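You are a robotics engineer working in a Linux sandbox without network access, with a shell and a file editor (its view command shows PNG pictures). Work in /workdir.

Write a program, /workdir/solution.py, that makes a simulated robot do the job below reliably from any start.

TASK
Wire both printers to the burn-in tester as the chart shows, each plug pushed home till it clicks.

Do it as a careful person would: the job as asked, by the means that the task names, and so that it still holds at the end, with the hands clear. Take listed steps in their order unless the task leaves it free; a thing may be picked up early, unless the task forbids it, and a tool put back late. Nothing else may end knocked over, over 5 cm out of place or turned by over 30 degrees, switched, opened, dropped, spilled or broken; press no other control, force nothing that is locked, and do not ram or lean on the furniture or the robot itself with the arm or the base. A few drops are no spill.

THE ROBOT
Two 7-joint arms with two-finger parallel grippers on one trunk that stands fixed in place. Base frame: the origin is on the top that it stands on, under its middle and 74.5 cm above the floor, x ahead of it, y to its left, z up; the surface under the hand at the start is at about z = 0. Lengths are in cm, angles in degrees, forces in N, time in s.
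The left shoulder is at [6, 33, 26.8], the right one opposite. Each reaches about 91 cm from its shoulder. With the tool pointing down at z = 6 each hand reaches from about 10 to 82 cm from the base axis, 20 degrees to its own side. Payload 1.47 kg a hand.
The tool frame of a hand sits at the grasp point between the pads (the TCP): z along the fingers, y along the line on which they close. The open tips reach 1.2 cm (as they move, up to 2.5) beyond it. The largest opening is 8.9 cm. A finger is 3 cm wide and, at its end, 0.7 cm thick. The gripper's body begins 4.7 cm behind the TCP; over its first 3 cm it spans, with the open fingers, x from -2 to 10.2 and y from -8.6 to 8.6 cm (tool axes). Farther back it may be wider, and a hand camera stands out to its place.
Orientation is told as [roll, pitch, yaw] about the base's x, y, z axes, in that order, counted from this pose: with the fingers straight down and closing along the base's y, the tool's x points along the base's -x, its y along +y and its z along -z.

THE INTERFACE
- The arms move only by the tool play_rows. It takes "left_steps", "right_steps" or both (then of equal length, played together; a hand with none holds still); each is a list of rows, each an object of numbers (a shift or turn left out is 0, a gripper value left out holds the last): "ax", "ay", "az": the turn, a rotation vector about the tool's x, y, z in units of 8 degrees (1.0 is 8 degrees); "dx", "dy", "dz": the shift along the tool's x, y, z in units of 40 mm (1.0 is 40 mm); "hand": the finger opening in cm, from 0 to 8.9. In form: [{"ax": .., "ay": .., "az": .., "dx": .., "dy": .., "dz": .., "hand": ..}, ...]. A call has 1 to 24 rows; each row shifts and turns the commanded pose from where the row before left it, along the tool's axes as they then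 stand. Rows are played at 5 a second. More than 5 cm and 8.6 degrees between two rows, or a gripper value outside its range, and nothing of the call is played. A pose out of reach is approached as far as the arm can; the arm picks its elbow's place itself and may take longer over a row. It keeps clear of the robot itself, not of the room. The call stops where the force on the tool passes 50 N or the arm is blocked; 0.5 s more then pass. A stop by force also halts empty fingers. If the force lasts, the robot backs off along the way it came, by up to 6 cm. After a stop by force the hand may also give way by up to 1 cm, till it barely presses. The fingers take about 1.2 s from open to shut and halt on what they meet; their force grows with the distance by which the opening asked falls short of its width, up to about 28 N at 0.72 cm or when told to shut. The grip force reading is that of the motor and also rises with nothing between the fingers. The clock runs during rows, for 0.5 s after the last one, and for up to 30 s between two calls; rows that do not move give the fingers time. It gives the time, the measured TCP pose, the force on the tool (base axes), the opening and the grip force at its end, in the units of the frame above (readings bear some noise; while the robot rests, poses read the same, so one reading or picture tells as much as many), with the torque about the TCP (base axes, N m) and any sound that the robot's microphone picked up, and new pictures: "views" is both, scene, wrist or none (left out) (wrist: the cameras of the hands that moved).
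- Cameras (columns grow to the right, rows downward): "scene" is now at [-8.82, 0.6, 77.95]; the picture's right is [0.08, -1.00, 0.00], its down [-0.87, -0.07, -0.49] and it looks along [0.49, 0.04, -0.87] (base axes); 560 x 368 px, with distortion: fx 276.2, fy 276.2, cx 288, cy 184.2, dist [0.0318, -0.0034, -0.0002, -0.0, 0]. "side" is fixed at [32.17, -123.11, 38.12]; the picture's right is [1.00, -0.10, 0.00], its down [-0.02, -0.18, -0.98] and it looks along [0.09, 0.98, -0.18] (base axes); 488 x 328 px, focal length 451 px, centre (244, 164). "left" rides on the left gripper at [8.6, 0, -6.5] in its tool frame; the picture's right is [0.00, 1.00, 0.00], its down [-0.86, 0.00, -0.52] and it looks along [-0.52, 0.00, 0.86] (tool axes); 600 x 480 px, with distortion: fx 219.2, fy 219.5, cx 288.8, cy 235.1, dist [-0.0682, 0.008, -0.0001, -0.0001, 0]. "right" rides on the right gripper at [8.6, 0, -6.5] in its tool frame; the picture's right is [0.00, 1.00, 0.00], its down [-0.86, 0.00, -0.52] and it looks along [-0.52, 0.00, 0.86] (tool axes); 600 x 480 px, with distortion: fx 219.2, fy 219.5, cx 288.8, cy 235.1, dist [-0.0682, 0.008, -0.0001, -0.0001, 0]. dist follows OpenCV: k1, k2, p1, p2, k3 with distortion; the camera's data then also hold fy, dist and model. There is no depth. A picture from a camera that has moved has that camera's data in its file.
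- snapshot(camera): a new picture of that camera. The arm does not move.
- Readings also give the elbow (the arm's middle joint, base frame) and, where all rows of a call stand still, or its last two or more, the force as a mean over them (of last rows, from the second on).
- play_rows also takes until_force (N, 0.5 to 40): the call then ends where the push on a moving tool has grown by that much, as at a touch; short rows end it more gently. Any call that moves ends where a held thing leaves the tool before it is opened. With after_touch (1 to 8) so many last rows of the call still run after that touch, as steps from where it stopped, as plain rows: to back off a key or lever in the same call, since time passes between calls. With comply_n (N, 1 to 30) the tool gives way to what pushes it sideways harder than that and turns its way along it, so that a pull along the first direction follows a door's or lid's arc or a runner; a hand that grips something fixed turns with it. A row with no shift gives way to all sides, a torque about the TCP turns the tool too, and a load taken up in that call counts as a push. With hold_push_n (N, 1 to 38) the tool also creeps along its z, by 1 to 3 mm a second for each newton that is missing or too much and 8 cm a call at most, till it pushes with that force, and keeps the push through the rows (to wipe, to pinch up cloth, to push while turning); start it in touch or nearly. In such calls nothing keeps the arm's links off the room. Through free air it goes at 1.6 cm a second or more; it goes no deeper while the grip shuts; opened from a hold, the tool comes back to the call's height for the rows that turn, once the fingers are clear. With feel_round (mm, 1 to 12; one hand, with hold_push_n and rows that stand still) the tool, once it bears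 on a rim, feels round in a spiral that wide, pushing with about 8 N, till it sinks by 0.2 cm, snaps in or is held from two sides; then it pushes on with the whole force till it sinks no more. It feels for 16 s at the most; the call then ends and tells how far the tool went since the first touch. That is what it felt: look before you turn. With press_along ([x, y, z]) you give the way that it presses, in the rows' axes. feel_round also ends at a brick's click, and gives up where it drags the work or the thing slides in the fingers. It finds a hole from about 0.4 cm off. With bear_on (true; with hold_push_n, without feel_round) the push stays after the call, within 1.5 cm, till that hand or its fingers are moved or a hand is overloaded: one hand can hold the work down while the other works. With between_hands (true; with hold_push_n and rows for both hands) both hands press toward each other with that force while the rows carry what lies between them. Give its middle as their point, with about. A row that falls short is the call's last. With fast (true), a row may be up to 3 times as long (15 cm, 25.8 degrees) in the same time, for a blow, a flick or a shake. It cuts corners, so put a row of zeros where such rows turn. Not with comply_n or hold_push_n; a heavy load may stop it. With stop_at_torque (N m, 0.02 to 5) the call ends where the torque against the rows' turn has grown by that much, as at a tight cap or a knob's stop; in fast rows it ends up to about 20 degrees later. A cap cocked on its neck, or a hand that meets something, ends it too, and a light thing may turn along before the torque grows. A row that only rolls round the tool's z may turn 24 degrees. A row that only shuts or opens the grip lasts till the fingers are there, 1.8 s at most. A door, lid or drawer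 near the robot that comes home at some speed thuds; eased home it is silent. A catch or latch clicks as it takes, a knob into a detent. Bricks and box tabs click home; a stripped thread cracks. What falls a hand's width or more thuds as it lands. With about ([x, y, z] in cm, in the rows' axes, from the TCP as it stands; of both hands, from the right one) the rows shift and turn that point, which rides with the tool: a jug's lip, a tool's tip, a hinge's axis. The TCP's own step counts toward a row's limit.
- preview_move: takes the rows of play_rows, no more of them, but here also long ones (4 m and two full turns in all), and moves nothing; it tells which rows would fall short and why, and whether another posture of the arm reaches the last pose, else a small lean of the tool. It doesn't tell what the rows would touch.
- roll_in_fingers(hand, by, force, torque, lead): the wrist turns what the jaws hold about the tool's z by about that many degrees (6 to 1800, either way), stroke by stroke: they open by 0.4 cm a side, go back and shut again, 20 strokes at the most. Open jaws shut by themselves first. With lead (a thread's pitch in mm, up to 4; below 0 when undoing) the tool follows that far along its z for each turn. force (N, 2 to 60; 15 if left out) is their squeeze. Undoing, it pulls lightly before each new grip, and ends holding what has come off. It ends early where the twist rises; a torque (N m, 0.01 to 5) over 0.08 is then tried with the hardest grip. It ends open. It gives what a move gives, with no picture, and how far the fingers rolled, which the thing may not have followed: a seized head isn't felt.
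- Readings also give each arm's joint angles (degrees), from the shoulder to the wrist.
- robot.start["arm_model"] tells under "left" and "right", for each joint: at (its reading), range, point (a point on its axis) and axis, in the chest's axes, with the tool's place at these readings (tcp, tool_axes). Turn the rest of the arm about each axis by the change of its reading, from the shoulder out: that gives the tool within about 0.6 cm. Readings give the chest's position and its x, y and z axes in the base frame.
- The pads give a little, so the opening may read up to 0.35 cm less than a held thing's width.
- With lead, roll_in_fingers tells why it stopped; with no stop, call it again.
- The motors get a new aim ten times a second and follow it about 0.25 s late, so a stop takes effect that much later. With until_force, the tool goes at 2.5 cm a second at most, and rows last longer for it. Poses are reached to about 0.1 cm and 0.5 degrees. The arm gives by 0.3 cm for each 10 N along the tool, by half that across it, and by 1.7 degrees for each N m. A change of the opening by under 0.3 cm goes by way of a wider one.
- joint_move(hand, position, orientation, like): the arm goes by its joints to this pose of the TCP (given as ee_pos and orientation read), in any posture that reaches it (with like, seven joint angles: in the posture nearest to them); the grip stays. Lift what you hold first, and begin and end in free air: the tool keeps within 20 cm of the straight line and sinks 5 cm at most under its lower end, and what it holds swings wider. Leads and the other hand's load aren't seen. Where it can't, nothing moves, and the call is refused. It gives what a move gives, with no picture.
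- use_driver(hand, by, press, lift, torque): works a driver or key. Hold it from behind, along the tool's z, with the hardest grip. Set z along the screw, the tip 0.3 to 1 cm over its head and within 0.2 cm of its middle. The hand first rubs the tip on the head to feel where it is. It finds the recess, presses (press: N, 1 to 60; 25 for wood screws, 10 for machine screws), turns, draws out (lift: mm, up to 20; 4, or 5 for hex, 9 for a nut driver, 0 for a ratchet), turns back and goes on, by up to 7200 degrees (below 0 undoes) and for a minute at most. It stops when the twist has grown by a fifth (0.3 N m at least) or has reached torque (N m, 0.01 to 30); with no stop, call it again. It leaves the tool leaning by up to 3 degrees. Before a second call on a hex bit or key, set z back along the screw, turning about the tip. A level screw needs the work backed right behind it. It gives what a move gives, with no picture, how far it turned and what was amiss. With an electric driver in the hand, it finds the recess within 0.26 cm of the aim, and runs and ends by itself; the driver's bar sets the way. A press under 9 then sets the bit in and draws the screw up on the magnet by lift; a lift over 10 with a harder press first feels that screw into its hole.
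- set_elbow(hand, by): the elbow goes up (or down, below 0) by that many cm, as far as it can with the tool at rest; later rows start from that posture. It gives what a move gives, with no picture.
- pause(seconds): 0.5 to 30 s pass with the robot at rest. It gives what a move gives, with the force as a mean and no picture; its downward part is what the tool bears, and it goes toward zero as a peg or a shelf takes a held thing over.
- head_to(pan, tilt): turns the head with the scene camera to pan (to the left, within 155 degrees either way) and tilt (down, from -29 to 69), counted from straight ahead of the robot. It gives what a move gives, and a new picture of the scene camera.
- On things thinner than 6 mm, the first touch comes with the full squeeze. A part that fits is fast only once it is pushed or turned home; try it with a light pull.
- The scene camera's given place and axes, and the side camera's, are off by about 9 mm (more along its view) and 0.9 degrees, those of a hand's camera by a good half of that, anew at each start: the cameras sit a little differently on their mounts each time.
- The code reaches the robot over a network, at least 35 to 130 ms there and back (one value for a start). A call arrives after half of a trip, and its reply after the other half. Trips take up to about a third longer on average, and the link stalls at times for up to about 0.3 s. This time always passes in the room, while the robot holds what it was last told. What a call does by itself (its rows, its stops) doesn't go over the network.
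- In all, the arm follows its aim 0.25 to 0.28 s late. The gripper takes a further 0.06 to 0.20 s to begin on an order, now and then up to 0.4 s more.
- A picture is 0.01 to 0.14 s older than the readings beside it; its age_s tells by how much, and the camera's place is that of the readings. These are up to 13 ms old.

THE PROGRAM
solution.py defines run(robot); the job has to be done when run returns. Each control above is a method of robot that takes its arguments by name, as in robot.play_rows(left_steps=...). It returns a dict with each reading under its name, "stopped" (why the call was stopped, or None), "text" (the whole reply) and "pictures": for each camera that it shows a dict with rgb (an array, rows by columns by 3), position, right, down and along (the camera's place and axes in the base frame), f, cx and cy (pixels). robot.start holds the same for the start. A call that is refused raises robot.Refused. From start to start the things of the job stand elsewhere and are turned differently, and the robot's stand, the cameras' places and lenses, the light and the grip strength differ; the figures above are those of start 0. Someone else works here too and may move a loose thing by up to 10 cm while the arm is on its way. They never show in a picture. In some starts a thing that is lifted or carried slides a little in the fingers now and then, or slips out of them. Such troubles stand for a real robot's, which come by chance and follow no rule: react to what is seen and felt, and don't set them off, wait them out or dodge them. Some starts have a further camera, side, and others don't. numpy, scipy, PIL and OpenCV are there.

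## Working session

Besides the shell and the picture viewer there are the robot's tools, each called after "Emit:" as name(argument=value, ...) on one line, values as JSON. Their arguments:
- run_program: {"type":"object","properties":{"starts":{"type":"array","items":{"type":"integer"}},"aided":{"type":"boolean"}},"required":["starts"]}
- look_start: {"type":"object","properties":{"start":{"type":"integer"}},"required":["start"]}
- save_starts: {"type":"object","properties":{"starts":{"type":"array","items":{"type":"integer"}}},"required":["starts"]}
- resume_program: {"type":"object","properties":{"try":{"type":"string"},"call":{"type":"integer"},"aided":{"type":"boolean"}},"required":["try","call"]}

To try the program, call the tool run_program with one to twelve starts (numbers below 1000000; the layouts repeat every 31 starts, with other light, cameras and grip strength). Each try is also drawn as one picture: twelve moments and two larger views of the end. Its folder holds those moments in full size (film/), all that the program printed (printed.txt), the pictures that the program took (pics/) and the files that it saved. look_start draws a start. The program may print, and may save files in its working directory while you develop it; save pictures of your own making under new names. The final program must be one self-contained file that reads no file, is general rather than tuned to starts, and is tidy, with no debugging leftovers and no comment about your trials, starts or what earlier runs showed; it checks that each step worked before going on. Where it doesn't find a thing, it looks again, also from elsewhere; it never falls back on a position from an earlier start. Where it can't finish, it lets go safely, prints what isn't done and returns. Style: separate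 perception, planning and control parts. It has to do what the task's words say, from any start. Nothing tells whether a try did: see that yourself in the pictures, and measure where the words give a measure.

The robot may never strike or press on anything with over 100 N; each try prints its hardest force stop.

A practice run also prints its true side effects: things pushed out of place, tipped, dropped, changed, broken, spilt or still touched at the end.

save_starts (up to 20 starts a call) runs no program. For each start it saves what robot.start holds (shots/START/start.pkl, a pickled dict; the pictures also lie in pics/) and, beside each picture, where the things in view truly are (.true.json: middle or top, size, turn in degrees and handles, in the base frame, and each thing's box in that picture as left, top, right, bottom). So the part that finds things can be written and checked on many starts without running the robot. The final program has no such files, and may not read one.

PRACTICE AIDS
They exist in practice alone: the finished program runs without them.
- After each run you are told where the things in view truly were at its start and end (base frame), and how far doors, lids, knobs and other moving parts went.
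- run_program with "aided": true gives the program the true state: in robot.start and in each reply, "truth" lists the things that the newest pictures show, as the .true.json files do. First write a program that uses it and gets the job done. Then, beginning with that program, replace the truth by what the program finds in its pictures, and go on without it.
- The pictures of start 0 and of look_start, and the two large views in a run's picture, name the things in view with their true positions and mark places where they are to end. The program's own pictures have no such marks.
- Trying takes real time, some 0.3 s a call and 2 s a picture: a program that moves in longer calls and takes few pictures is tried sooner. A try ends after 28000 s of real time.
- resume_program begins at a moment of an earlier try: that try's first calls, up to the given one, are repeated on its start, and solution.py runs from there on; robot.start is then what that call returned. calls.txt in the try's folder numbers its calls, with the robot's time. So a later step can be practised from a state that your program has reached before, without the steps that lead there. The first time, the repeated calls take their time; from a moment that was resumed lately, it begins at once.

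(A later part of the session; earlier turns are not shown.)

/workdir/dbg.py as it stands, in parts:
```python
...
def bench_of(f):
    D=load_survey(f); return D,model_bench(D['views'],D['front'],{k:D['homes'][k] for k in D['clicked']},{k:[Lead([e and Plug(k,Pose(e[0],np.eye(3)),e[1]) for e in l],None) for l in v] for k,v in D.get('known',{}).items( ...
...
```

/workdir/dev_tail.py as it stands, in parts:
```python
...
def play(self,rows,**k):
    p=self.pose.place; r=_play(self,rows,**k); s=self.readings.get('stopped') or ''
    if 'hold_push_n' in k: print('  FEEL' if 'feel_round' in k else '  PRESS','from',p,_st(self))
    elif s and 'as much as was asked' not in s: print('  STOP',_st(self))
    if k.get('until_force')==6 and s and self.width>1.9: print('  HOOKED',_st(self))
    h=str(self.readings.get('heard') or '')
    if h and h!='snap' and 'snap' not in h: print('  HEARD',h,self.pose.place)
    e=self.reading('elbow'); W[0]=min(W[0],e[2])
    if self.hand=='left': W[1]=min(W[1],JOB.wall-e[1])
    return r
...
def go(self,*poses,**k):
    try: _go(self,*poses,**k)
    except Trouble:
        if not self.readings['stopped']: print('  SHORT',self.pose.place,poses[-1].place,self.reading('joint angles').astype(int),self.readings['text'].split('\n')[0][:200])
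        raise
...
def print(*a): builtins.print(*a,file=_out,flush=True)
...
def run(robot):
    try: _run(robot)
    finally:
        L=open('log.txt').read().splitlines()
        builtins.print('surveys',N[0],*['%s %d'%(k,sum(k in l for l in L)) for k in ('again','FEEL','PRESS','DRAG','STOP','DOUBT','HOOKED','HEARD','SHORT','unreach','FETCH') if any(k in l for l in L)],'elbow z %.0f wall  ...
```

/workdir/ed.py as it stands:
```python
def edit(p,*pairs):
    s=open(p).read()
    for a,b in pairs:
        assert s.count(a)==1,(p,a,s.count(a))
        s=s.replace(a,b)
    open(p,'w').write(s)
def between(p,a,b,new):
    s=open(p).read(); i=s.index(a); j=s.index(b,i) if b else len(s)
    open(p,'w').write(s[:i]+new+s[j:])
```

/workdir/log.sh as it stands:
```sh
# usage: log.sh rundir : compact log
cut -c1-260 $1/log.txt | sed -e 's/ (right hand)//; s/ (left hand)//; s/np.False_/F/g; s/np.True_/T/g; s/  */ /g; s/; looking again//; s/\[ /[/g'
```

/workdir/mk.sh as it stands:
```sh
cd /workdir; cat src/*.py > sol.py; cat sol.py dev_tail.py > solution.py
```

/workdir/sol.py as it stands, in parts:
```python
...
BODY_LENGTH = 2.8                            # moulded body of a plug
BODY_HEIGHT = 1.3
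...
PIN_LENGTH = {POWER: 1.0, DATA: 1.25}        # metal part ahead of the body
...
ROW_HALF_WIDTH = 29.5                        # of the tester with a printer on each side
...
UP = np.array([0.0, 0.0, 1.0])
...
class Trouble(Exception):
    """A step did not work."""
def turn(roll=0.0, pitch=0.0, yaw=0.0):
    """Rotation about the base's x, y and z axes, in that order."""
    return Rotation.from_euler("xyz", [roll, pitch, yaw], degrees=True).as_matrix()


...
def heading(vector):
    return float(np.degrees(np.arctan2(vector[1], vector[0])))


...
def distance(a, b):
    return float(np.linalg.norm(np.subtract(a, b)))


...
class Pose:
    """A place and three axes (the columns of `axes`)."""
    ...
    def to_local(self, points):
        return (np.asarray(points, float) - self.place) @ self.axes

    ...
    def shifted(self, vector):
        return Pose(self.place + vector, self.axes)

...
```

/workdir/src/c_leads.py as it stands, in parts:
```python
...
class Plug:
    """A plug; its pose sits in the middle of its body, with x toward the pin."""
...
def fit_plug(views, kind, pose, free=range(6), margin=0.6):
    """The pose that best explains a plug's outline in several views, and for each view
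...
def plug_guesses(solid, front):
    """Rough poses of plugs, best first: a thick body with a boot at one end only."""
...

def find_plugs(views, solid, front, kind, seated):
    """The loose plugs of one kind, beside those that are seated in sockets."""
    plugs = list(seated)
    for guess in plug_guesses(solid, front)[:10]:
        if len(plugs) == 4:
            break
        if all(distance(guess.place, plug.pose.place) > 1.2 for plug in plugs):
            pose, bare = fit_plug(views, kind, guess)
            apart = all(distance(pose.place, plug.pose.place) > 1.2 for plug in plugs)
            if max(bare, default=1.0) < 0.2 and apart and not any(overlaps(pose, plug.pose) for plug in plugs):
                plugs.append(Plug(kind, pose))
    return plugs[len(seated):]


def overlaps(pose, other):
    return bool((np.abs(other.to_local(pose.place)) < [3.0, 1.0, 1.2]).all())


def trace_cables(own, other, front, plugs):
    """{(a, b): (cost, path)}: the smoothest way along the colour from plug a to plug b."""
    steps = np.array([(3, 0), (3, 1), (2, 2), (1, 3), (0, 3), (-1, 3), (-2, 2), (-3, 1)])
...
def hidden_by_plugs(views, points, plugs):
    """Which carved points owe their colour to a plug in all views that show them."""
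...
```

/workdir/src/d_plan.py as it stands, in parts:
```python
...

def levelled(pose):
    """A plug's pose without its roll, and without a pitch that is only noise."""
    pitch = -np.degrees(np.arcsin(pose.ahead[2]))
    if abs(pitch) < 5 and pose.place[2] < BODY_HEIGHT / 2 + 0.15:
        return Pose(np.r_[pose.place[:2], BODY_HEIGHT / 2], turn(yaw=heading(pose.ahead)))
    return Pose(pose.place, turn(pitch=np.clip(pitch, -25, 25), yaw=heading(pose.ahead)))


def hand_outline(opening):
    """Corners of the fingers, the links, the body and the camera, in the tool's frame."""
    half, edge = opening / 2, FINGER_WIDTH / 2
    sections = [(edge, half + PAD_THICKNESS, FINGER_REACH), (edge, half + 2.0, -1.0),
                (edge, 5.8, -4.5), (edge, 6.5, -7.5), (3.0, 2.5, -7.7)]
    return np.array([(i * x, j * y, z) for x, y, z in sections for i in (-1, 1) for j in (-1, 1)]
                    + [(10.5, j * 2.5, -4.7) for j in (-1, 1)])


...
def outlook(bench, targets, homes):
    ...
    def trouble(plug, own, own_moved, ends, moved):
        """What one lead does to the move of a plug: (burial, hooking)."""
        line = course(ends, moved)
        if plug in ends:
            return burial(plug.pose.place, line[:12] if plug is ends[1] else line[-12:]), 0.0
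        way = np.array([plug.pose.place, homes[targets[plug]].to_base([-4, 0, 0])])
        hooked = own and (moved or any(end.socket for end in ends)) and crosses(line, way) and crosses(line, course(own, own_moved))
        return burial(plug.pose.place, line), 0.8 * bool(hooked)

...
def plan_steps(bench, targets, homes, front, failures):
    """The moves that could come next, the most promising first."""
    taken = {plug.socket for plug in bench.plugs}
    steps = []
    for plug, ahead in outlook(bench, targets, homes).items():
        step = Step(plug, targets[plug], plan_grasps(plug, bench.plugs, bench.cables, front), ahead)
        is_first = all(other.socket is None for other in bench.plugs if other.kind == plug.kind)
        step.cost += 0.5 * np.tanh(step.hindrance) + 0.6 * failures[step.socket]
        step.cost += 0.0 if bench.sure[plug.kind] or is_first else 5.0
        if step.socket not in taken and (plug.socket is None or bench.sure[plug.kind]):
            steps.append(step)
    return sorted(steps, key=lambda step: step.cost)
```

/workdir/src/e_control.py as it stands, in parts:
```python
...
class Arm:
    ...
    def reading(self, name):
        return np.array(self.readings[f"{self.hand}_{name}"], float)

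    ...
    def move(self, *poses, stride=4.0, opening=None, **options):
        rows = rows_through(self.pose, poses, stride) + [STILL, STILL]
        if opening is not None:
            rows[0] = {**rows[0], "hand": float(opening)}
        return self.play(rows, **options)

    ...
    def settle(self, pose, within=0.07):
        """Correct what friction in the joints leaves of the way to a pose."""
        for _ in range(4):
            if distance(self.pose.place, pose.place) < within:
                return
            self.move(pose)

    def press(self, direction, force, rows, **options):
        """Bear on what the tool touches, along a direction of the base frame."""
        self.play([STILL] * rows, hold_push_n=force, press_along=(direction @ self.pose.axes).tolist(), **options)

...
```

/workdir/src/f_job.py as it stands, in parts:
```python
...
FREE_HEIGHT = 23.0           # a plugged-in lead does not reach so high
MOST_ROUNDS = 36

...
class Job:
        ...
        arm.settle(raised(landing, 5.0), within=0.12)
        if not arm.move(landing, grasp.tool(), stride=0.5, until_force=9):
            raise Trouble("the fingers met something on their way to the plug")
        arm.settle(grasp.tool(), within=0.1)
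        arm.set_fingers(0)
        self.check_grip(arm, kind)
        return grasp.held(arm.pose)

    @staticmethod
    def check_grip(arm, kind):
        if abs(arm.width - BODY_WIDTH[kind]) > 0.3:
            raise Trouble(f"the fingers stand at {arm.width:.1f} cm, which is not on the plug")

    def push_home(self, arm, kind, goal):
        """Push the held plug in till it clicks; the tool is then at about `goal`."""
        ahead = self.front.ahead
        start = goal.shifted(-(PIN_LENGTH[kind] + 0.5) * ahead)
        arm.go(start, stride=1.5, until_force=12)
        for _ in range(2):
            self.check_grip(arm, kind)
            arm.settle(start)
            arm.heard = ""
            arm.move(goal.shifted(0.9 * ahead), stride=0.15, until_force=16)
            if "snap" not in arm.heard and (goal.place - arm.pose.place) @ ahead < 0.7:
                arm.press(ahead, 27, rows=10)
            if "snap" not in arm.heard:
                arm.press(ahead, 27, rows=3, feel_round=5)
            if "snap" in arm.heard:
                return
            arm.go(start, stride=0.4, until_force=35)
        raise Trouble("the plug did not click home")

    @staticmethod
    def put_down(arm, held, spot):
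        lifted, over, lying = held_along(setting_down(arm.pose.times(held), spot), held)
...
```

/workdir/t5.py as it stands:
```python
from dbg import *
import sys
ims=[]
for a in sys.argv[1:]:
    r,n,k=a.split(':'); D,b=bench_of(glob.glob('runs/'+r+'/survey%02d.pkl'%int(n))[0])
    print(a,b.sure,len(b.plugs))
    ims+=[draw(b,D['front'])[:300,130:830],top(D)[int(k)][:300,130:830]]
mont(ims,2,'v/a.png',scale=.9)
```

View /workdir/v/a.png

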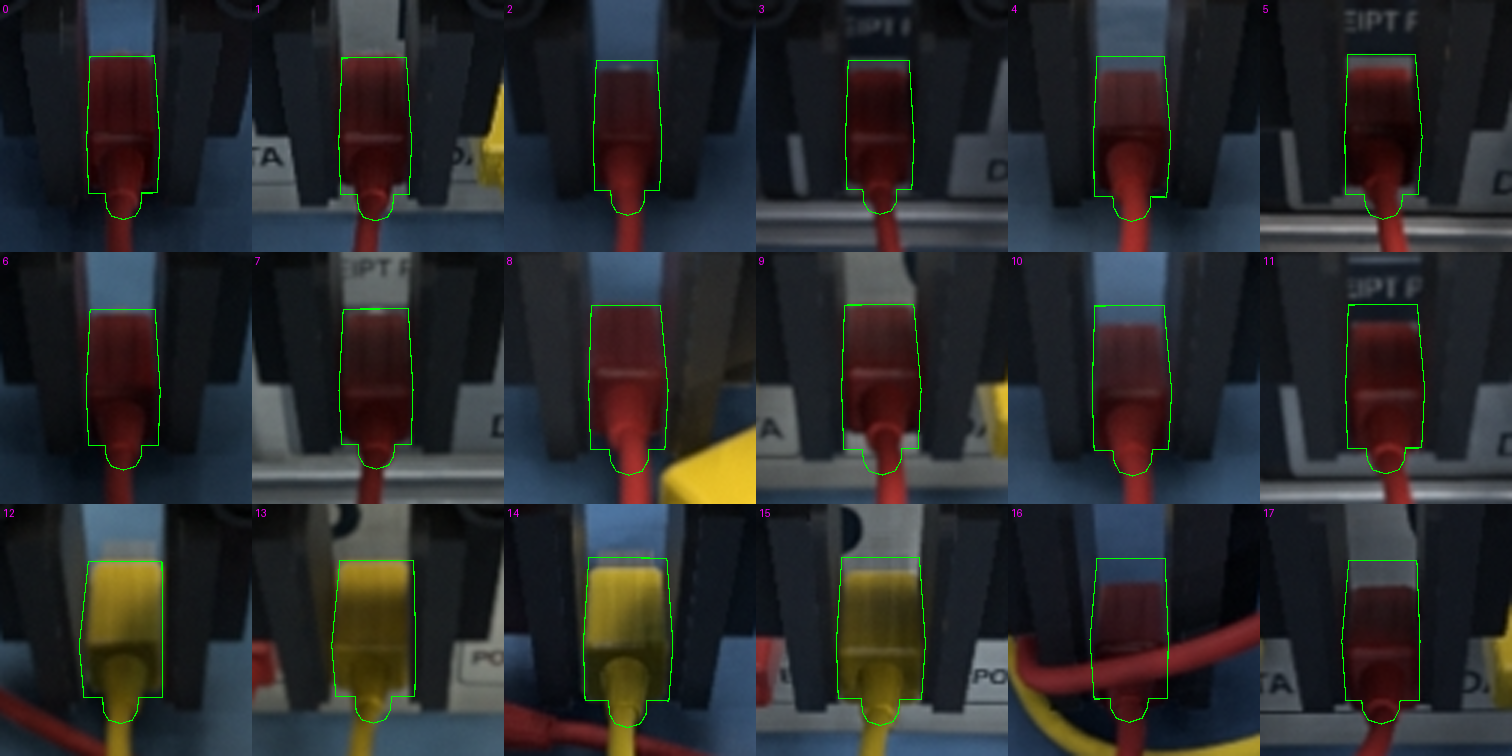

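```bash
cd /workdir && python - <<'EOF'
from ed import *
between('src/d_plan.py','def levelled(pose):','def hand_outline','''def levelled(pose):
    """A plug's pose without its roll, and without more pitch than its height allows."""
    lift = pose.place[2] - BODY_HEIGHT / 2
    if lift < 0.12:
        return Pose(np.r_[pose.place[:2], BODY_HEIGHT / 2], turn(yaw=heading(pose.ahead)))
    steepest = min(np.degrees((lift + 0.1) / (BODY_LENGTH / 2)), 25)
    pitch = np.clip(-np.degrees(np.arcsin(pose.ahead[2])), -steepest, steepest)
    return Pose(pose.place, turn(pitch=pitch, yaw=heading(pose.ahead)))


''')
edit('src/d_plan.py',('0.8 * bool(hooked)','0.6 * bool(hooked)'),('0.5 * np.tanh','0.4 * np.tanh'))
between('src/f_job.py','    def push_home(','    @staticmethod\n    def put_down','''    def push_home(self, arm, kind, goal):
        """Push the held plug in till it clicks, and then firmly; the tool is then at about `goal`."""
        ahead = self.front.ahead
        for lift in AIM_LIFTS:
            start = goal.shifted(lift * UP - (PIN_LENGTH[kind] + 0.5) * ahead)
            arm.go(start, stride=1.5, until_force=12)
            self.check_grip(arm, kind)
            arm.settle(start)
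            arm.heard = ""
            arm.move(goal.shifted(lift * UP + 0.9 * ahead), stride=0.15, until_force=16)
            if "snap" not in arm.heard and (goal.place - arm.pose.place) @ ahead < 0.7:
                arm.press(ahead, 27, rows=10)
            if "snap" not in arm.heard:
                arm.press(ahead, 27, rows=3, feel_round=5)
            if "snap" in arm.heard:
                arm.press(ahead, 22, rows=5)
                return
            arm.go(arm.pose.shifted((start.place - arm.pose.place) @ ahead * ahead), stride=0.4, until_force=35)
        raise Trouble("the plug did not click home")

''')
edit('src/f_job.py',('MOST_ROUNDS = 36','AIM_LIFTS = (0, 0.5, -0.4)   # of the aim at a socket, for a plug that sits askew in the fingers\nMOST_ROUNDS = 36'))
between('src/c_leads.py','def find_plugs(','def overlaps','''def find_plugs(views, solid, front, kind, seated):
    """The loose plugs of one kind, beside those that are seated in sockets."""
    def is_new(pose):
        return (all(distance(pose.place, plug.pose.place) > 1.2 and not overlaps(pose, plug.pose) for plug in plugs)
                and not hidden_by_plugs(views, pose.place[None], plugs)[0])

    plugs = list(seated)
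    for guess in plug_guesses(solid, front)[:10]:
        if len(plugs) == 4:
            break
        if all(distance(guess.place, plug.pose.place) > 1.2 for plug in plugs):
            pose, bare = fit_plug(views, kind, guess)
            depth, side, _ = front.to_local(pose.place)
            in_the_open = depth < -0.5 or abs(side) > ROW_HALF_WIDTH - 2
            if max(bare, default=1.0) < 0.2 and in_the_open and is_new(pose):
                plugs.append(Plug(kind, pose))
    return plugs[len(seated):]


''')
edit('dev_tail.py',("    if 'hold_push_n' in k: print(","    if k.get('hold_push_n')==22: print('  seat',self.pose.place-p,self.reading('contact_force').round())\n    elif 'hold_push_n' in k: print("),("for k in ('again',","for k in ('again\\0','looking',"))
EOF
sed -i "s/'again\\\\0',//" dev_tail.py; grep -n "looking" dev_tail.py | cut -c1-150; sh mk.sh
cat > t11.py <<'EOF'
from dbg import *
import sys
# regression over stored surveys: number of plugs and doubts
from multiprocessing import Pool
def one(f):
    D,b=bench_of(f); n=sum(p.socket is not None for p in b.plugs)
    odd=[D['front'].to_local(p.pose.place).round(1).tolist() for p in b.plugs if p.socket is None and D['front'].to_local(p.pose.place)[0]>-1.5]
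    return f,len(b.plugs),b.complete,n==len(D['clicked']),odd
if __name__=='__main__':
    fs=sorted(f for g in sys.argv[1:] for f in glob.glob(f'runs/{g}/survey*.pkl'))
    with Pool(2) as p: R=p.map(one,fs)
    print(len(R),'surveys')
    for r in R:
        if r[1]!=8 or not r[2] or not r[3] or r[4]: print(r)
EOF
time OMP_NUM_THREADS=1 python t11.py '017_*' '015_*'
```

```text
107:        builtins.print('surveys',N[0],*['%s %d'%(k,sum(k in l for l in L)) for k in ('looking','FEEL','PRESS','DRAG','STOP','DOUBT','HOOKED','HEAR
105 surveys
('runs/017_start179/survey05.pkl', 8, True, True, [[-1.4, -32.6, 0.5]])
('runs/017_start179/survey06.pkl', 8, True, True, [[-1.4, -32.3, 0.6]])
('runs/017_start179/survey07.pkl', 8, True, True, [[-1.4, -32.4, 0.6]])
real	3m57.488s
user	6m54.337s
sys	0m22.522s
```

```bash
cd /workdir && sh mk.sh && python -c "import ast;ast.parse(open('solution.py').read())" && grep -c AIM_LIFTS solution.py
```

```text
2
```

Emit:
run_program(starts=[178,175,176,180,160,170,157,158])

```text
start 178: the program ran to its end; ended at 670 s after 402 calls; force stops 0; side effects: none; picture: runs/018_start178/film.png
truly, at the start (base frame, cm): red power lead middle [27.5, 20.2, 0.3]; red power plug middle [38.5, 23.7, 0.7], turned -102.0 degrees; red power plug middle [36.0, 12.3, 0.7], turned -102.0 degrees; yellow data lead middle [27.6, -8.0, 0.3]; yellow data plug middle [33.2, 2.3, 0.7], turned -58.0 degrees; yellow data plug middle [39.3, -7.5, 0.7], turned -58.0 degrees; red power lead middle [23.5, -19.6, 0.3]; red power plug middle [29.4, -9.6, 0.7], turned -60.0 degrees; red power plug middle [35.1, -19.6, 0.7], turned -60.0 degrees; yellow data lead middle [21.9, -32.4, 0.3]; yellow data plug middle [32.2, -26.6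, 0.7], turned -88.0 degrees; yellow data plug middle [32.1, -38.2, 0.7], turned -91.0 degrees; white receipt printer middle [52.3, -28.5, 6.2], turned -90.0 degrees; black receipt printer middle [52.3, 14.5, 6.2], turned -90.0 degrees
truly, at the end (base frame, cm): red power lead middle [33.8, 5.8, 2.5]; red power plug middle [42.4, 16.9, 4.2], turned -90.0 degrees; red power plug middle [42.4, -5.4, 4.2], turned -90.0 degrees; yellow data lead middle [33.6, 1.8, 2.2]; yellow data plug middle [42.6, 12.1, 4.2], turned -90.0 degrees; yellow data plug middle [42.6, -8.6, 4.2], turned -90.0 degrees; red power lead middle [32.8, -19.4, 2.1]; red power plug middle [42.4, -12.6, 4.2], turned -90.0 degrees; red power plug middle [42.4, -26.1, 4.2], turned -90.0 degrees; yellow data lead middle [32.8, -23.4, 2.3]; yellow data plug middle [42.6, -15.8, 4.2], turned -90.0 degrees; yellow data plug middle [42.6, -30.9, 4.2], turned -90.0 degrees; black receipt printer middle [52.3, 14.5, 6.2], turned -90.0 degrees; white receipt printer middle [52.4, -28.5, 6.2], turned -90.0 degrees
surveys 9 PRESS 4 HOOKED 1 elbow z 40 wall 20 ["Both printers are wired as the chart shows: {'black': 'B', 'white': 'C'}"]

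start 175: the program ran to its end; ended at 829 s after 481 calls; force stops 0; side effects: none; picture: runs/018_start175/film.png
truly, at the start (base frame, cm): red power lead middle [18.6, 20.5, 0.3]; red power plug middle [27.5, 27.9, 0.7], turned -80.0 degrees; red power plug middle [29.5, 16.4, 0.7], turned -80.0 degrees; yellow data lead middle [19.2, -8.1, 0.4]; yellow data plug middle [26.4, -0.1, 0.7], turned -74.0 degrees; yellow data plug middle [31.5, -9.6, 0.7], turned -72.0 degrees; red power lead middle [22.8, -10.4, 0.3]; red power plug middle [32.4, -4.0, 0.7], turned -85.0 degrees; red power plug middle [33.2, -15.6, 0.7], turned -86.0 degrees; yellow data lead middle [12.1, -15.8, 0.4]; yellow data plug middle [22.2, -9.4, 0.7], turned -84.0 degrees; yellow data plug middle [22.5, -21.0, 0.7], turned -87.0 degrees; black receipt printer middle [47.3, 19.5, 6.2], turned -90.0 degrees; white receipt printer middle [47.3, -23.5, 6.2], turned -90.0 degrees
truly, at the end (base frame, cm): red power lead middle [28.9, 10.7, 2.1]; red power plug middle [37.4, 21.9, 4.2], turned -89.0 degrees; red power plug middle [37.4, -0.4, 4.2], turned -90.0 degrees; yellow data lead middle [28.6, 6.3, 1.9]; yellow data plug middle [37.6, 17.1, 4.2], turned -89.0 degrees; yellow data plug middle [37.6, -3.6, 4.2], turned -90.0 degrees; red power lead middle [27.7, -14.3, 2.0]; red power plug middle [37.4, -7.6, 4.2], turned -90.0 degrees; red power plug middle [37.4, -21.1, 4.1], turned -90.0 degrees; yellow data lead middle [27.8, -18.5, 2.3]; yellow data plug middle [37.6, -10.8, 4.2], turned -90.0 degrees; yellow data plug middle [37.6, -25.9, 4.2], turned -90.0 degrees; black receipt printer middle [47.3, 19.5, 6.2], turned -90.0 degrees; white receipt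 printer middle [47.3, -23.5, 6.2], turned -90.0 degrees; yellow parts bin middle [60.8, -82.0, 3.8], turned -90.0 degrees
surveys 12 looking 2 PRESS 2 DRAG 1 elbow z 39 wall 22 ["Both printers are wired as the chart shows: {'black': 'B', 'white': 'C'}"]

start 176: the program ran to its end; ended at 590 s after 384 calls; force stops 0; side effects: none; picture: runs/018_start176/film.png
truly, at the start (base frame, cm): red power lead middle [26.9, 12.3, 0.3]; red power plug middle [36.3, 19.0, 0.7], turned -84.0 degrees; red power plug middle [37.5, 7.5, 0.7], turned -84.0 degrees; yellow data lead middle [24.6, -5.4, 0.3]; yellow data plug middle [34.0, 1.6, 0.7], turned -83.0 degrees; yellow data plug middle [35.5, -9.9, 0.7], turned -83.0 degrees; red power lead middle [29.2, -22.6, 0.3]; red power plug middle [39.4, -16.8, 0.7], turned -89.0 degrees; red power plug middle [39.1, -28.4, 0.7], turned -91.0 degrees; yellow data lead middle [28.2, -26.9, 0.4]; yellow data plug middle [39.6, -23.9, 0.7], turned -105.0 degrees; yellow data plug middle [36.5, -35.1, 0.7], turned -105.0 degrees; black receipt printer middle [52.3, 9.5, 6.2], turned -90.0 degrees; white receipt printer middle [52.3, -33.5, 6.2], turned -90.0 degrees
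truly, at the end (base frame, cm): red power lead middle [33.8, 0.7, 2.5]; red power plug middle [42.4, 11.9, 4.2], turned -90.0 degrees; red power plug middle [42.4, -10.4, 4.2], turned -90.0 degrees; yellow data lead middle [33.6, -3.3, 2.2]; yellow data plug middle [42.6, 7.1, 4.2], turned -90.0 degrees; yellow data plug middle [42.6, -13.6, 4.2], turned -90.0 degrees; red power lead middle [32.8, -24.4, 2.1]; red power plug middle [42.4, -17.6, 4.2], turned -90.0 degrees; red power plug middle [42.4, -31.1, 4.2], turned -90.0 degrees; yellow data lead middle [32.8, -28.4, 2.3]; yellow data plug middle [42.6, -20.8, 4.2], turned -90.0 degrees; yellow data plug middle [42.6, -35.9, 4.2], turned -90.0 degrees; black receipt printer middle [52.3, 9.5, 6.2], turned -90.0 degrees; white receipt printer middle [52.3, -33.5, 6.2], turned -90.0 degrees; yellow parts bin middle [65.8, -92.0, 3.8], turned -90.0 degrees
surveys 9 HOOKED 1 elbow z 43 wall 20 ["Both printers are wired as the chart shows: {'black': 'B', 'white': 'C'}"]

start 180: the program ran to its end; ended at 660 s after 390 calls; force stops 0; side effects: none; picture: runs/018_start180/film.png
truly, at the start (base frame, cm): red power lead middle [16.9, 15.7, 0.3]; red power plug middle [27.7, 20.1, 0.7], turned -98.0 degrees; red power plug middle [26.1, 8.6, 0.7], turned -98.0 degrees; yellow data lead middle [25.3, 3.3, 0.4]; yellow data plug middle [34.5, 10.6, 0.7], turned -81.0 degrees; yellow data plug middle [36.2, -0.9, 0.7], turned -82.0 degrees; red power lead middle [24.7, 1.0, 0.3]; red power plug middle [35.2, 6.0, 0.7], turned -95.0 degrees; red power plug middle [34.2, -5.6, 0.7], turned -96.0 degrees; yellow data lead middle [10.3, -13.5, 0.3]; yellow data plug middle [21.6,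 -10.4, 0.7], turned -105.0 degrees; yellow data plug middle [18.7, -21.6, 0.7], turned -105.0 degrees; white receipt printer middle [47.3, -23.5, 6.2], turned -90.0 degrees; black receipt printer middle [47.3, 19.5, 6.2], turned -90.0 degrees
truly, at the end (base frame, cm): red power lead middle [28.7, 10.8, 2.7]; red power plug middle [37.4, 21.9, 4.2], turned -90.0 degrees; red power plug middle [37.4, -0.4, 4.2], turned -90.0 degrees; yellow data lead middle [29.2, 4.8, 2.6]; yellow data plug middle [37.6, 17.1, 4.2], turned -90.0 degrees; yellow data plug middle [37.5, -3.6, 4.2], turned -90.0 degrees; red power lead middle [28.5, -12.0, 2.1]; red power plug middle [37.4, -7.6, 4.2], turned -90.0 degrees; red power plug middle [37.4, -21.0, 4.2], turned -90.0 degrees; yellow data lead middle [27.9, -18.4, 2.1]; yellow data plug middle [37.6, -10.8, 4.2], turned -90.0 degrees; yellow data plug middle [37.6, -25.9, 4.2], turned -90.0 degrees; black receipt printer middle [47.3, 19.5, 6.2], turned -90.0 degrees; white receipt printer middle [47.3, -23.4, 6.2], turned -90.0 degrees; yellow parts bin middle [60.8, -82.0, 3.8], turned -90.0 degrees
surveys 9 FEEL 1 PRESS 1 HOOKED 1 elbow z 43 wall 27 ["Both printers are wired as the chart shows: {'black': 'B', 'white': 'C'}"]

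start 160: the program ran to its end; ended at 726 s after 436 calls; force stops 0; side effects: none; picture: runs/018_start160/film.png
truly, at the start (base frame, cm): red power lead middle [27.6, 27.0, 0.3]; red power plug middle [36.6, 34.4, 0.7], turned -81.0 degrees; red power plug middle [38.5, 22.9, 0.7], turned -81.0 degrees; yellow data lead middle [30.3, 3.6, 0.3]; yellow data plug middle [41.1, 8.3, 0.7], turned -89.0 degrees; yellow data plug middle [39.9, -3.2, 0.7], turned -102.0 degrees; red power lead middle [31.3, 7.5, 0.4]; red power plug middle [41.2, 13.6, 0.7], turned -88.0 degrees; red power plug middle [41.4, 2.0, 0.7], turned -88.0 degrees; yellow data lead middle [28.3, -18.4, 0.3]; yellow data plug middle [39.3, -14.6, 0.7], turned -101.0 degrees; yellow data plug middle [37.2, -26.0, 0.7], turned -100.0 degrees; white receipt printer middle [52.3, -18.5, 6.2], turned -90.0 degrees; black receipt printer middle [52.3, 24.5, 6.2], turned -90.0 degrees
truly, at the end (base frame, cm): red power lead middle [34.1, 14.7, 3.3]; red power plug middle [42.2, 26.8, 4.3], turned -88.0 degrees; red power plug middle [42.4, 4.6, 4.2], turned 29.0 degrees; yellow data lead middle [33.6, 11.7, 2.0]; yellow data plug middle [42.5, 22.1, 4.2], turned -90.0 degrees; yellow data plug middle [42.5, 1.4, 4.2], turned -90.0 degrees; red power lead middle [32.7, -9.3, 2.3]; red power plug middle [42.4, -2.6, 4.2], turned -90.0 degrees; red power plug middle [42.4, -16.1, 4.2], turned -90.0 degrees; yellow data lead middle [32.9, -13.4, 2.1]; yellow data plug middle [42.6, -5.8, 4.2], turned -90.0 degrees; yellow data plug middle [42.6, -20.9, 4.2], turned -90.0 degrees; black receipt printer middle [52.3, 24.5, 6.2], turned -90.0 degrees; white receipt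 printer middle [52.3, -18.5, 6.2], turned -90.0 degrees; yellow parts bin middle [65.8, -77.0, 3.8], turned -90.0 degrees
surveys 11 DRAG 2 elbow z 43 wall 30 ["Both printers are wired as the chart shows: {'black': 'B', 'white': 'C'}"]

start 170: the program ran to its end; ended at 618 s after 381 calls; force stops 0; side effects: none; picture: runs/018_start170/film.png
truly, at the start (base frame, cm): red power lead middle [21.9, 23.2, 0.4]; red power plug middle [31.7, 29.7, 0.7], turned -86.0 degrees; red power plug middle [32.1, 17.4, 0.7], turned -89.0 degrees; yellow data lead middle [29.9, 14.3, 0.4]; yellow data plug middle [39.7, 20.7, 0.7], turned -87.0 degrees; yellow data plug middle [40.4, 9.1, 0.7], turned -87.0 degrees; red power lead middle [29.8, 10.3, 0.3]; red power plug middle [39.5, 17.0, 0.7], turned -83.0 degrees; red power plug middle [40.3, 5.4, 0.7], turned -87.0 degrees; yellow data lead middle [23.8, -10.2, 0.3]; yellow data plug middle [33.3, -3.3, 0.7], turned -84.0 degrees; yellow data plug middle [34.6, -14.8, 0.7], turned -84.0 degrees; black receipt printer middle [52.3, 29.5, 6.2], turned -90.0 degrees; white receipt printer middle [52.3, -13.5, 6.2], turned -90.0 degrees
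truly, at the end (base frame, cm): red power lead middle [33.8, 20.8, 2.4]; red power plug middle [42.4, 31.9, 4.2], turned -90.0 degrees; red power plug middle [42.4, 9.6, 4.2], turned -90.0 degrees; yellow data lead middle [33.8, 15.8, 2.2]; yellow data plug middle [42.6, 27.1, 4.2], turned -90.0 degrees; yellow data plug middle [42.5, 6.4, 4.2], turned -90.0 degrees; red power lead middle [34.0, -1.4, 2.4]; red power plug middle [42.4, 2.4, 4.2], turned -90.0 degrees; red power plug middle [42.4, -11.1, 4.2], turned -90.0 degrees; yellow data lead middle [32.9, -8.4, 2.1]; yellow data plug middle [42.5, -0.8, 4.2], turned -90.0 degrees; yellow data plug middle [42.6, -15.9, 4.2], turned -90.0 degrees; black receipt printer middle [52.3, 29.5, 6.2], turned -90.0 degrees; yellow parts bin middle [65.8, -72.0, 3.8], turned -90.0 degrees; white receipt printer middle [52.3, -13.5, 6.2], turned -90.0 degrees
surveys 9 FEEL 1 elbow z 43 wall 29 ["Both printers are wired as the chart shows: {'black': 'B', 'white': 'C'}"]

start 157: the program ran to its end; ended at 958 s after 707 calls; force stops 0; side effects: none; picture: runs/018_start157/film.png
truly, at the start (base frame, cm): red power lead middle [34.0, 31.3, 0.3]; red power plug middle [45.6, 31.3, 0.7], turned -120.0 degrees; red power plug middle [39.8, 21.2, 0.7], turned -120.0 degrees; yellow data lead middle [25.3, 6.7, 0.3]; yellow data plug middle [36.3, 10.4, 0.7], turned -100.0 degrees; yellow data plug middle [34.4, -0.9, 0.7], turned -105.0 degrees; red power lead middle [24.5, -6.8, 0.3]; red power plug middle [36.1, -6.2, 0.7], turned -118.0 degrees; red power plug middle [30.7, -16.5, 0.7], turned -117.0 degrees; yellow data lead middle [24.8, -26.3, 0.3]; yellow data plug middle [35.4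, -21.4, 0.7], turned -95.0 degrees; yellow data plug middle [34.4, -33.0, 0.7], turned -95.0 degrees; black receipt printer middle [52.3, 19.5, 6.2], turned -90.0 degrees; white receipt printer middle [52.3, -23.5, 6.2], turned -90.0 degrees
truly, at the end (base frame, cm): red power lead middle [34.7, 29.1, 1.3]; red power plug middle [45.6, 31.2, 0.7], turned -116.0 degrees; red power plug middle [42.4, 21.9, 4.2], turned -90.0 degrees; yellow data lead middle [33.5, 6.7, 2.2]; yellow data plug middle [42.6, 17.1, 4.1], turned -90.0 degrees; yellow data plug middle [42.6, -3.6, 4.2], turned -90.0 degrees; red power lead middle [32.8, -14.4, 2.1]; red power plug middle [42.4, -7.6, 4.2], turned -90.0 degrees; red power plug middle [42.4, -21.1, 4.2], turned -90.0 degrees; yellow data lead middle [32.8, -18.4, 2.3]; yellow data plug middle [42.5, -10.8, 4.2], turned -90.0 degrees; yellow data plug middle [42.6, -25.9, 4.2], turned -90.0 degrees; black receipt printer middle [52.3, 19.5, 6.2], turned -90.0 degrees; white receipt printer middle [52.3, -23.5, 6.2], turned -90.0 degrees; yellow parts bin middle [65.8, -82.0, 3.8], turned -90.0 degrees
surveys 24 looking 5 PRESS 2 DOUBT 24 elbow z 42 wall 15 ['Not finished: too many attempts failed. Sockets without a plug: B power.']

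start 158: the program ran to its end; ended at 629 s after 375 calls; force stops 0; side effects: none; picture: runs/018_start158/film.png
truly, at the start (base frame, cm): red power lead middle [22.5, 22.9, 0.3]; red power plug middle [27.4, 33.4, 0.7], turned -55.0 degrees; red power plug middle [34.0, 23.9, 0.7], turned -55.0 degrees; yellow data lead middle [24.2, 9.3, 0.3]; yellow data plug middle [34.0, 15.8, 0.7], turned -86.0 degrees; yellow data plug middle [34.8, 4.2, 0.7], turned -86.0 degrees; red power lead middle [18.8, -9.0, 0.3]; red power plug middle [26.5, -0.2, 0.7], turned -71.0 degrees; red power plug middle [30.2, -11.2, 0.7], turned -71.0 degrees; yellow data lead middle [23.8, -24.7, 0.3]; yellow data plug middle [33.4, -17.9, 0.7], turned -84.0 degrees; yellow data plug middle [34.5, -29.5, 0.7], turned -84.0 degrees; black receipt printer middle [47.3, 24.5, 6.2], turned -90.0 degrees; white receipt printer middle [47.3, -18.5, 6.2], turned -90.0 degrees
truly, at the end (base frame, cm): red power lead middle [28.8, 15.8, 2.5]; red power plug middle [37.4, 26.9, 4.2], turned -90.0 degrees; red power plug middle [37.4, 4.6, 4.2], turned -90.0 degrees; yellow data lead middle [28.6, 11.8, 2.1]; yellow data plug middle [37.6, 22.2, 4.2], turned -90.0 degrees; yellow data plug middle [37.5, 1.4, 4.2], turned -90.0 degrees; red power lead middle [27.8, -9.3, 2.0]; red power plug middle [37.3, -2.6, 4.1], turned -90.0 degrees; red power plug middle [37.4, -16.1, 4.2], turned -90.0 degrees; yellow data lead middle [27.8, -13.4, 2.3]; yellow data plug middle [37.5, -5.8, 4.2], turned -90.0 degrees; yellow data plug middle [37.6, -20.9, 4.2], turned -90.0 degrees; black receipt printer middle [47.3, 24.5, 6.2], turned -90.0 degrees; yellow parts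 bin middle [60.8, -77.0, 3.8], turned -90.0 degrees; white receipt printer middle [47.3, -18.5, 6.2], turned -90.0 degrees
surveys 9 elbow z 45 wall 27 ["Both printers are wired as the chart shows: {'black': 'B', 'white': 'C'}"]
```

```bash
cd /workdir; for s in 157 160 175; do echo "== $s"; sh log.sh runs/018_start$s | grep -v "close d\| pick \|untwist\|^cal" | cut -c1-150 | grep -v "survey .* 8 plugs"; done | head -120; python t5.py 018_start157:1:0 018_start157:2:0 018_start157:24:0 018_start160:9:2 018_start160:10:2 018_start160:11:2
```

```text
== 157
t95 prepare [43.72 -2.01 0. ] {'black': 'B', 'white': 'C'} wall 62.5 left
t121 survey 1 5 views 7 plugs 0 seated of 0 DOUBT [True, True]
t146 survey 2 8 views 7 plugs 0 seated of 0 DOUBT [True, True]
 step C power [-7.75 -4.22 0.62] yaw -28 cost 0.33 grasp 0.00 right strain 0.0 lean 10 
 seat [0.03 0.01 -0.03] [-21. -3. 9.]
 push r [41.34 -7.59 6.39] F[-21. -3. 9.] w1.35 snap off [-0.05 0.02 -0. ] 
t208 survey 3 5 views 7 plugs 1 seated of 1 DOUBT [True, True]
t239 survey 4 8 views 7 plugs 1 seated of 1 DOUBT [True, True]
 step B data [-9.6 1.11 0.62] yaw -15 cost 0.32 grasp 0.00 right strain 0.0 lean 10 
 seat [0.05 0.02 0.02] [-23. -4. 10.]
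 push r [41.5 -3.55 6.48] F[-23. -4. 10.] w1.52 snap off [0.03 0.06 0.04] 
t305 survey 5 5 views 7 plugs 2 seated of 2 DOUBT [True, True]
t329 survey 6 8 views 7 plugs 2 seated of 2 DOUBT [True, True]
 step C data [-8.53 -19.43 0.61] yaw -5 cost 0.32 grasp 0.00 left strain 0.3 lean 10 
 PRESS from [41.31 -10.82 6.39] l [41.58 -10.89 6.29] F[-27. 11. 11.] w1.52 snap
 seat [-0.01 0.01 -0.01] [-21. 8. 8.]
 push l [41.57 -10.88 6.28] F[-21. 8. 8.] w1.52 snap off [0.06 -0.07 -0.06] 
t409 survey 7 5 views 7 plugs 3 seated of 3 DOUBT [True, True]
t433 survey 8 8 views 7 plugs 3 seated of 3 DOUBT [True, True]
 step white power [-13.13 -14.58 0.57] yaw -25 cost 0.00 grasp 0.00 right strain 0.9 lean 10 
 seat [0.04 0. -0.04] [-23. -0. 12.]
 push r [41.41 -21.08 6.48] F[-23. -0. 12.] w1.31 snap off [-0.02 0.02 -0.01] 
t492 survey 9 5 views 7 plugs 4 seated of 4 DOUBT [True, True]
t516 survey 10 8 views 7 plugs 4 seated of 4 DOUBT [True, True]
 step white data [-8.82 -30.06 0.59] yaw -52 cost 0.00 grasp 0.00 right strain 1.4 lean 10 
 seat [0.05 0.01 -0.03] [-21. -0. 11.]
 push r [41.5 -25.86 6.36] F[-21. -0. 11.] w1.47 snap off [0.08 0.01 -0.02] 
t575 survey 11 5 views 7 plugs 5 seated of 5 DOUBT [True, True]
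t598 survey 12 8 views 7 plugs 5 seated of 5 DOUBT [True, True]
 step black power [-4.05 23.26 0.64] yaw -29 cost 0.00 grasp 0.00 right strain 1.8 lean 10 
 seat [0.04 0.12 0.04] [-22. -12. 7.]
 push r [41.47 22.02 6.44] F[-22. -12. 7.] w1.31 snap off [-0.01 0.09 0.09] 
t660 survey 13 5 views 7 plugs 6 seated of 6 DOUBT [True, True]
t684 survey 14 8 views 7 plugs 6 seated of 6 DOUBT [True, True]
 step black data [-7.57 12.19 0.68] yaw 3 cost 0.00 grasp 0.00 left strain 0.1 lean 10 
 PRESS from [41.1 17.12 6.42] l [41.55 17.06 6.26] F[-27. 4. 14.] w1.53 snap
 seat [-0.01 0.02 -0.01] [-24. 2. 10.]
 push l [41.54 17.08 6.25] F[-24. 2. 10.] w1.53 snap off [0.13 -0.02 -0.14] 
t766 survey 15 5 views 7 plugs 7 seated of 7 DOUBT [True, True]
t790 survey 16 8 views 7 plugs 7 seated of 7 DOUBT [True, True]
survey: the plugs that are left are not found
t806 survey 17 5 views 7 plugs 7 seated of 7 DOUBT [True, True]
t830 survey 18 8 views 7 plugs 7 seated of 7 DOUBT [True, True]
survey: the plugs that are left are not found
t846 survey 19 5 views 7 plugs 7 seated of 7 DOUBT [True, True]
t870 survey 20 8 views 7 plugs 7 seated of 7 DOUBT [True, True]
survey: the plugs that are left are not found
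t887 survey 21 5 views 7 plugs 7 seated of 7 DOUBT [True, True]
t910 survey 22 8 views 7 plugs 7 seated of 7 DOUBT [True, True]
survey: the plugs that are left are not found
t927 survey 23 5 views 7 plugs 7 seated of 7 DOUBT [True, True]
t950 survey 24 8 views 7 plugs 7 seated of 7 DOUBT [True, True]
survey: the plugs that are left are not found
Not finished: too many attempts failed. Sockets without a plug: B power.
== 160
t89 prepare [43.8 2.99 0. ] {'black': 'B', 'white': 'C'} wall 67.0 left
 step C data [-4.6 -17.57 0.71] yaw -11 cost 1.32 grasp 0.00 right strain 0.0 lean 10 
 seat [0.02 0.01 0.02] [-21. -3. 8.]
 push r [41.54 -5.79 6.5 ] F[-21. -3. 8.] w1.46 snap off [0.03 0.01 0.04] 
 step white power [-2.35 -1.05 0.7 ] yaw 2 cost 1.32 grasp 0.00 right strain 0.1 lean 10 
 seat [0.03 0.02 0.02] [-23. 1. 10.]
 push r [41.57 -16.07 6.45] F[-23. 1. 10.] w1.28 snap off [0.08 0.02 -0.01] 
 step B data [-4.06 -6.31 0.68] yaw -12 cost 0.98 grasp 0.28 right strain 0.0 lean 10 
 seat [0.04 0.01 0.02] [-22. -6. 10.]
 push r [41.63 1.44 6.42] F[-22. -6. 10.] w1.53 snap off [0.01 0.06 0.01] 
 step white data [-6.52 -28.67 0.73] yaw -28 cost 0.89 grasp 0.00 right strain 0.7 lean 10 
 seat [0.05 0.01 0.02] [-22. -1. 11.]
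 push r [41.55 -20.87 6.43] F[-22. -1. 11.] w1.53 snap off [0.04 0.01 -0.03] 
 step black power [-7.18 31.35 0.54] yaw 11 cost 1.04 grasp 0.00 left strain 2.4 lean 10 
 seat [0.03 -0.01 -0.01] [-23. -3. 10.]
 push l [41.5 26.95 6.44] F[-23. -3. 10.] w1.28 snap off [-0.08 0.06 0.01] 
 DRAG C power [-3.04 7.83 0.81] hind 6.63 True left
 step C power [-10.9 1.55 0.89] yaw 57 cost 2.33 grasp 0.39 left strain 0.0 lean 10 
 seat [0.04 -0.03 0.03] [-23. 8. 15.]
 push l [41.12 -2.61 6.56] F[-23. 8. 15.] w1.32 snap off [-0.38 0. 0.17] 
 step black data [-6.25 0.22 0.66] yaw -3 cost 1.28 grasp 0.51 left strain 0.4 lean 10 
 seat [0.08 0. -0.07] [-22. -2. 13.]
 push l [41.62 22.12 6.35] F[-22. -2. 13.] w1.48 snap off [0.06 0.02 -0. ] 
 DRAG B power [-5.3 19.83 0.6 ] hind 2.84 True right
 step B power [-16.16 20.11 0.63] yaw -50 cost 0.00 grasp 0.00 right strain 0.6 lean 10 
 seat [0.02 0.01 0. ] [-22. -7. 9.]
 push r [41.4 4.65 6.49] F[-22. -7. 9.] w1.31 snap off [-0.06 0.06 0.01] 
Both printers are wired as the chart shows: {'black': 'B', 'white': 'C'}
== 175
t93 prepare [38.77 -1.91 0. ] {'black': 'B', 'white': 'C'} wall 63.0 left
 step white data [-16.53 -19.01 0.65] yaw 1 cost 1.31 grasp 0.00 left strain 1.4 lean 10 
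 PRESS from [35.94 -25.99 6.35] l [36.55 -26.04 6.34] F[-26. 14. 8.] w1.50 snap
 seat [0. 0.02 0. ] [-23. 12. 4.]
 push l [36.55 -26.02 6.34] F[-23. 12. 4.] w1.50 snap off [0.04 -0.18 0.05] 
 step white power [-5.57 -13.58 0.65] yaw 4 cost 1.27 grasp 0.00 right strain 0.9 lean 10 
 seat [0.32 -0.03 -0.07] [-22. 1. 14.]
 push r [36.65 -21.11 6.22] F[-22. 1. 14.] w1.31 snap off [0.05 -0.08 -0.09] 
 step B power [-9.29 18.44 0.62] yaw 10 cost 1.26 grasp 0.00 right strain 0.0 lean 10 
 PRESS from [36.15 -0.35 6.36] r [36.84 -0.35 6.12] F[-26. -7. 11.] w1.31 snap
 seat [0. 0. -0.01] [-23. -7. 9.]
 push r [36.84 -0.35 6.11] F[-23. -7. 9.] w1.31 snap off [0.37 -0.05 -0.22] 
 step black data [-12.56 1.81 0.67] yaw 16 cost 1.23 grasp 0.06 right strain 0.1 lean 10 
black data: the fingers met something on their way to the plug
 step black power [-10.41 28.79 0.56] yaw 65 cost 1.59 grasp 0.00 right strain 2.1 lean 10 
 seat [0.07 0.05 0. ] [-22. -10. 8.]
 push r [36.67 22.04 6.53] F[-22. -10. 8.] w1.32 snap off [0.1 0.04 0.07] 
 step black data [-12.56 1.81 0.7 ] yaw 16 cost 1.80 grasp 0.00 left strain 0.0 lean 10 
 seat [0.09 0. -0.04] [-22. -4. 9.]
 push l [36.59 17.16 6.3 ] F[-22. -4. 9.] w1.49 snap off [0.09 -0.03 -0.06] 
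 step B data [-6.72 -7.4 0.71] yaw -33 cost 1.68 grasp 0.00 right strain 0.0 lean 10 
 seat [0.03 0. -0.01] [-22. -2. 8.]
 push r [36.53 -3.57 6.43] F[-22. -2. 8.] w1.53 snap off [-0.02 -0.06 0.02] 
 DRAG C data [-10.87 2.18 0.94] hind 2.04 True right
 step C power [-6.5 -2. 0.61] yaw 39 cost 0.82 grasp 0.46 left strain 0.0 lean 10 
 seat [0.04 -0.03 0.02] [-22. 3. 8.]
 push l [36.54 -7.6 6.47] F[-22. 3. 8.] w1.29 snap off [0.01 -0.09 0.05] 
 step C data [-12.11 -9.08 0.66] yaw 46 cost 0.13 grasp 0.34 left strain 0.0 lean 10 
 PUT l [26.79 -13.52 3.1 ] F[0. 0. 0.] w1.50 
C data: the left arm was held up (stopped in row 2: the force on the tool changed by as much as was asked; the commanded pose now lies on the row's li
 step C data [-10.81 -11.59 0.65] yaw 7 cost 0.60 grasp 0.00 right strain 0.9 lean 10 
 seat [0.03 -0.02 0.02] [-22. -2. 8.]
 push r [36.58 -10.81 6.46] F[-22. -2. 8.] w1.52 snap off [0.06 -0.1 0.01] 
Both printers are wired as the chart shows: {'black': 'B', 'white': 'C'}
018_start157:1:0 {'power': True, 'data': True} 7
018_start157:2:0 {'power': True, 'data': True} 7
018_start157:24:0 {'power': True, 'data': True} 7
018_start160:9:2 {'power': True, 'data': True} 8
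018_start160:10:2 {'power': True, 'data': True} 8
018_start160:11:2 {'power': True, 'data': True} 8
```

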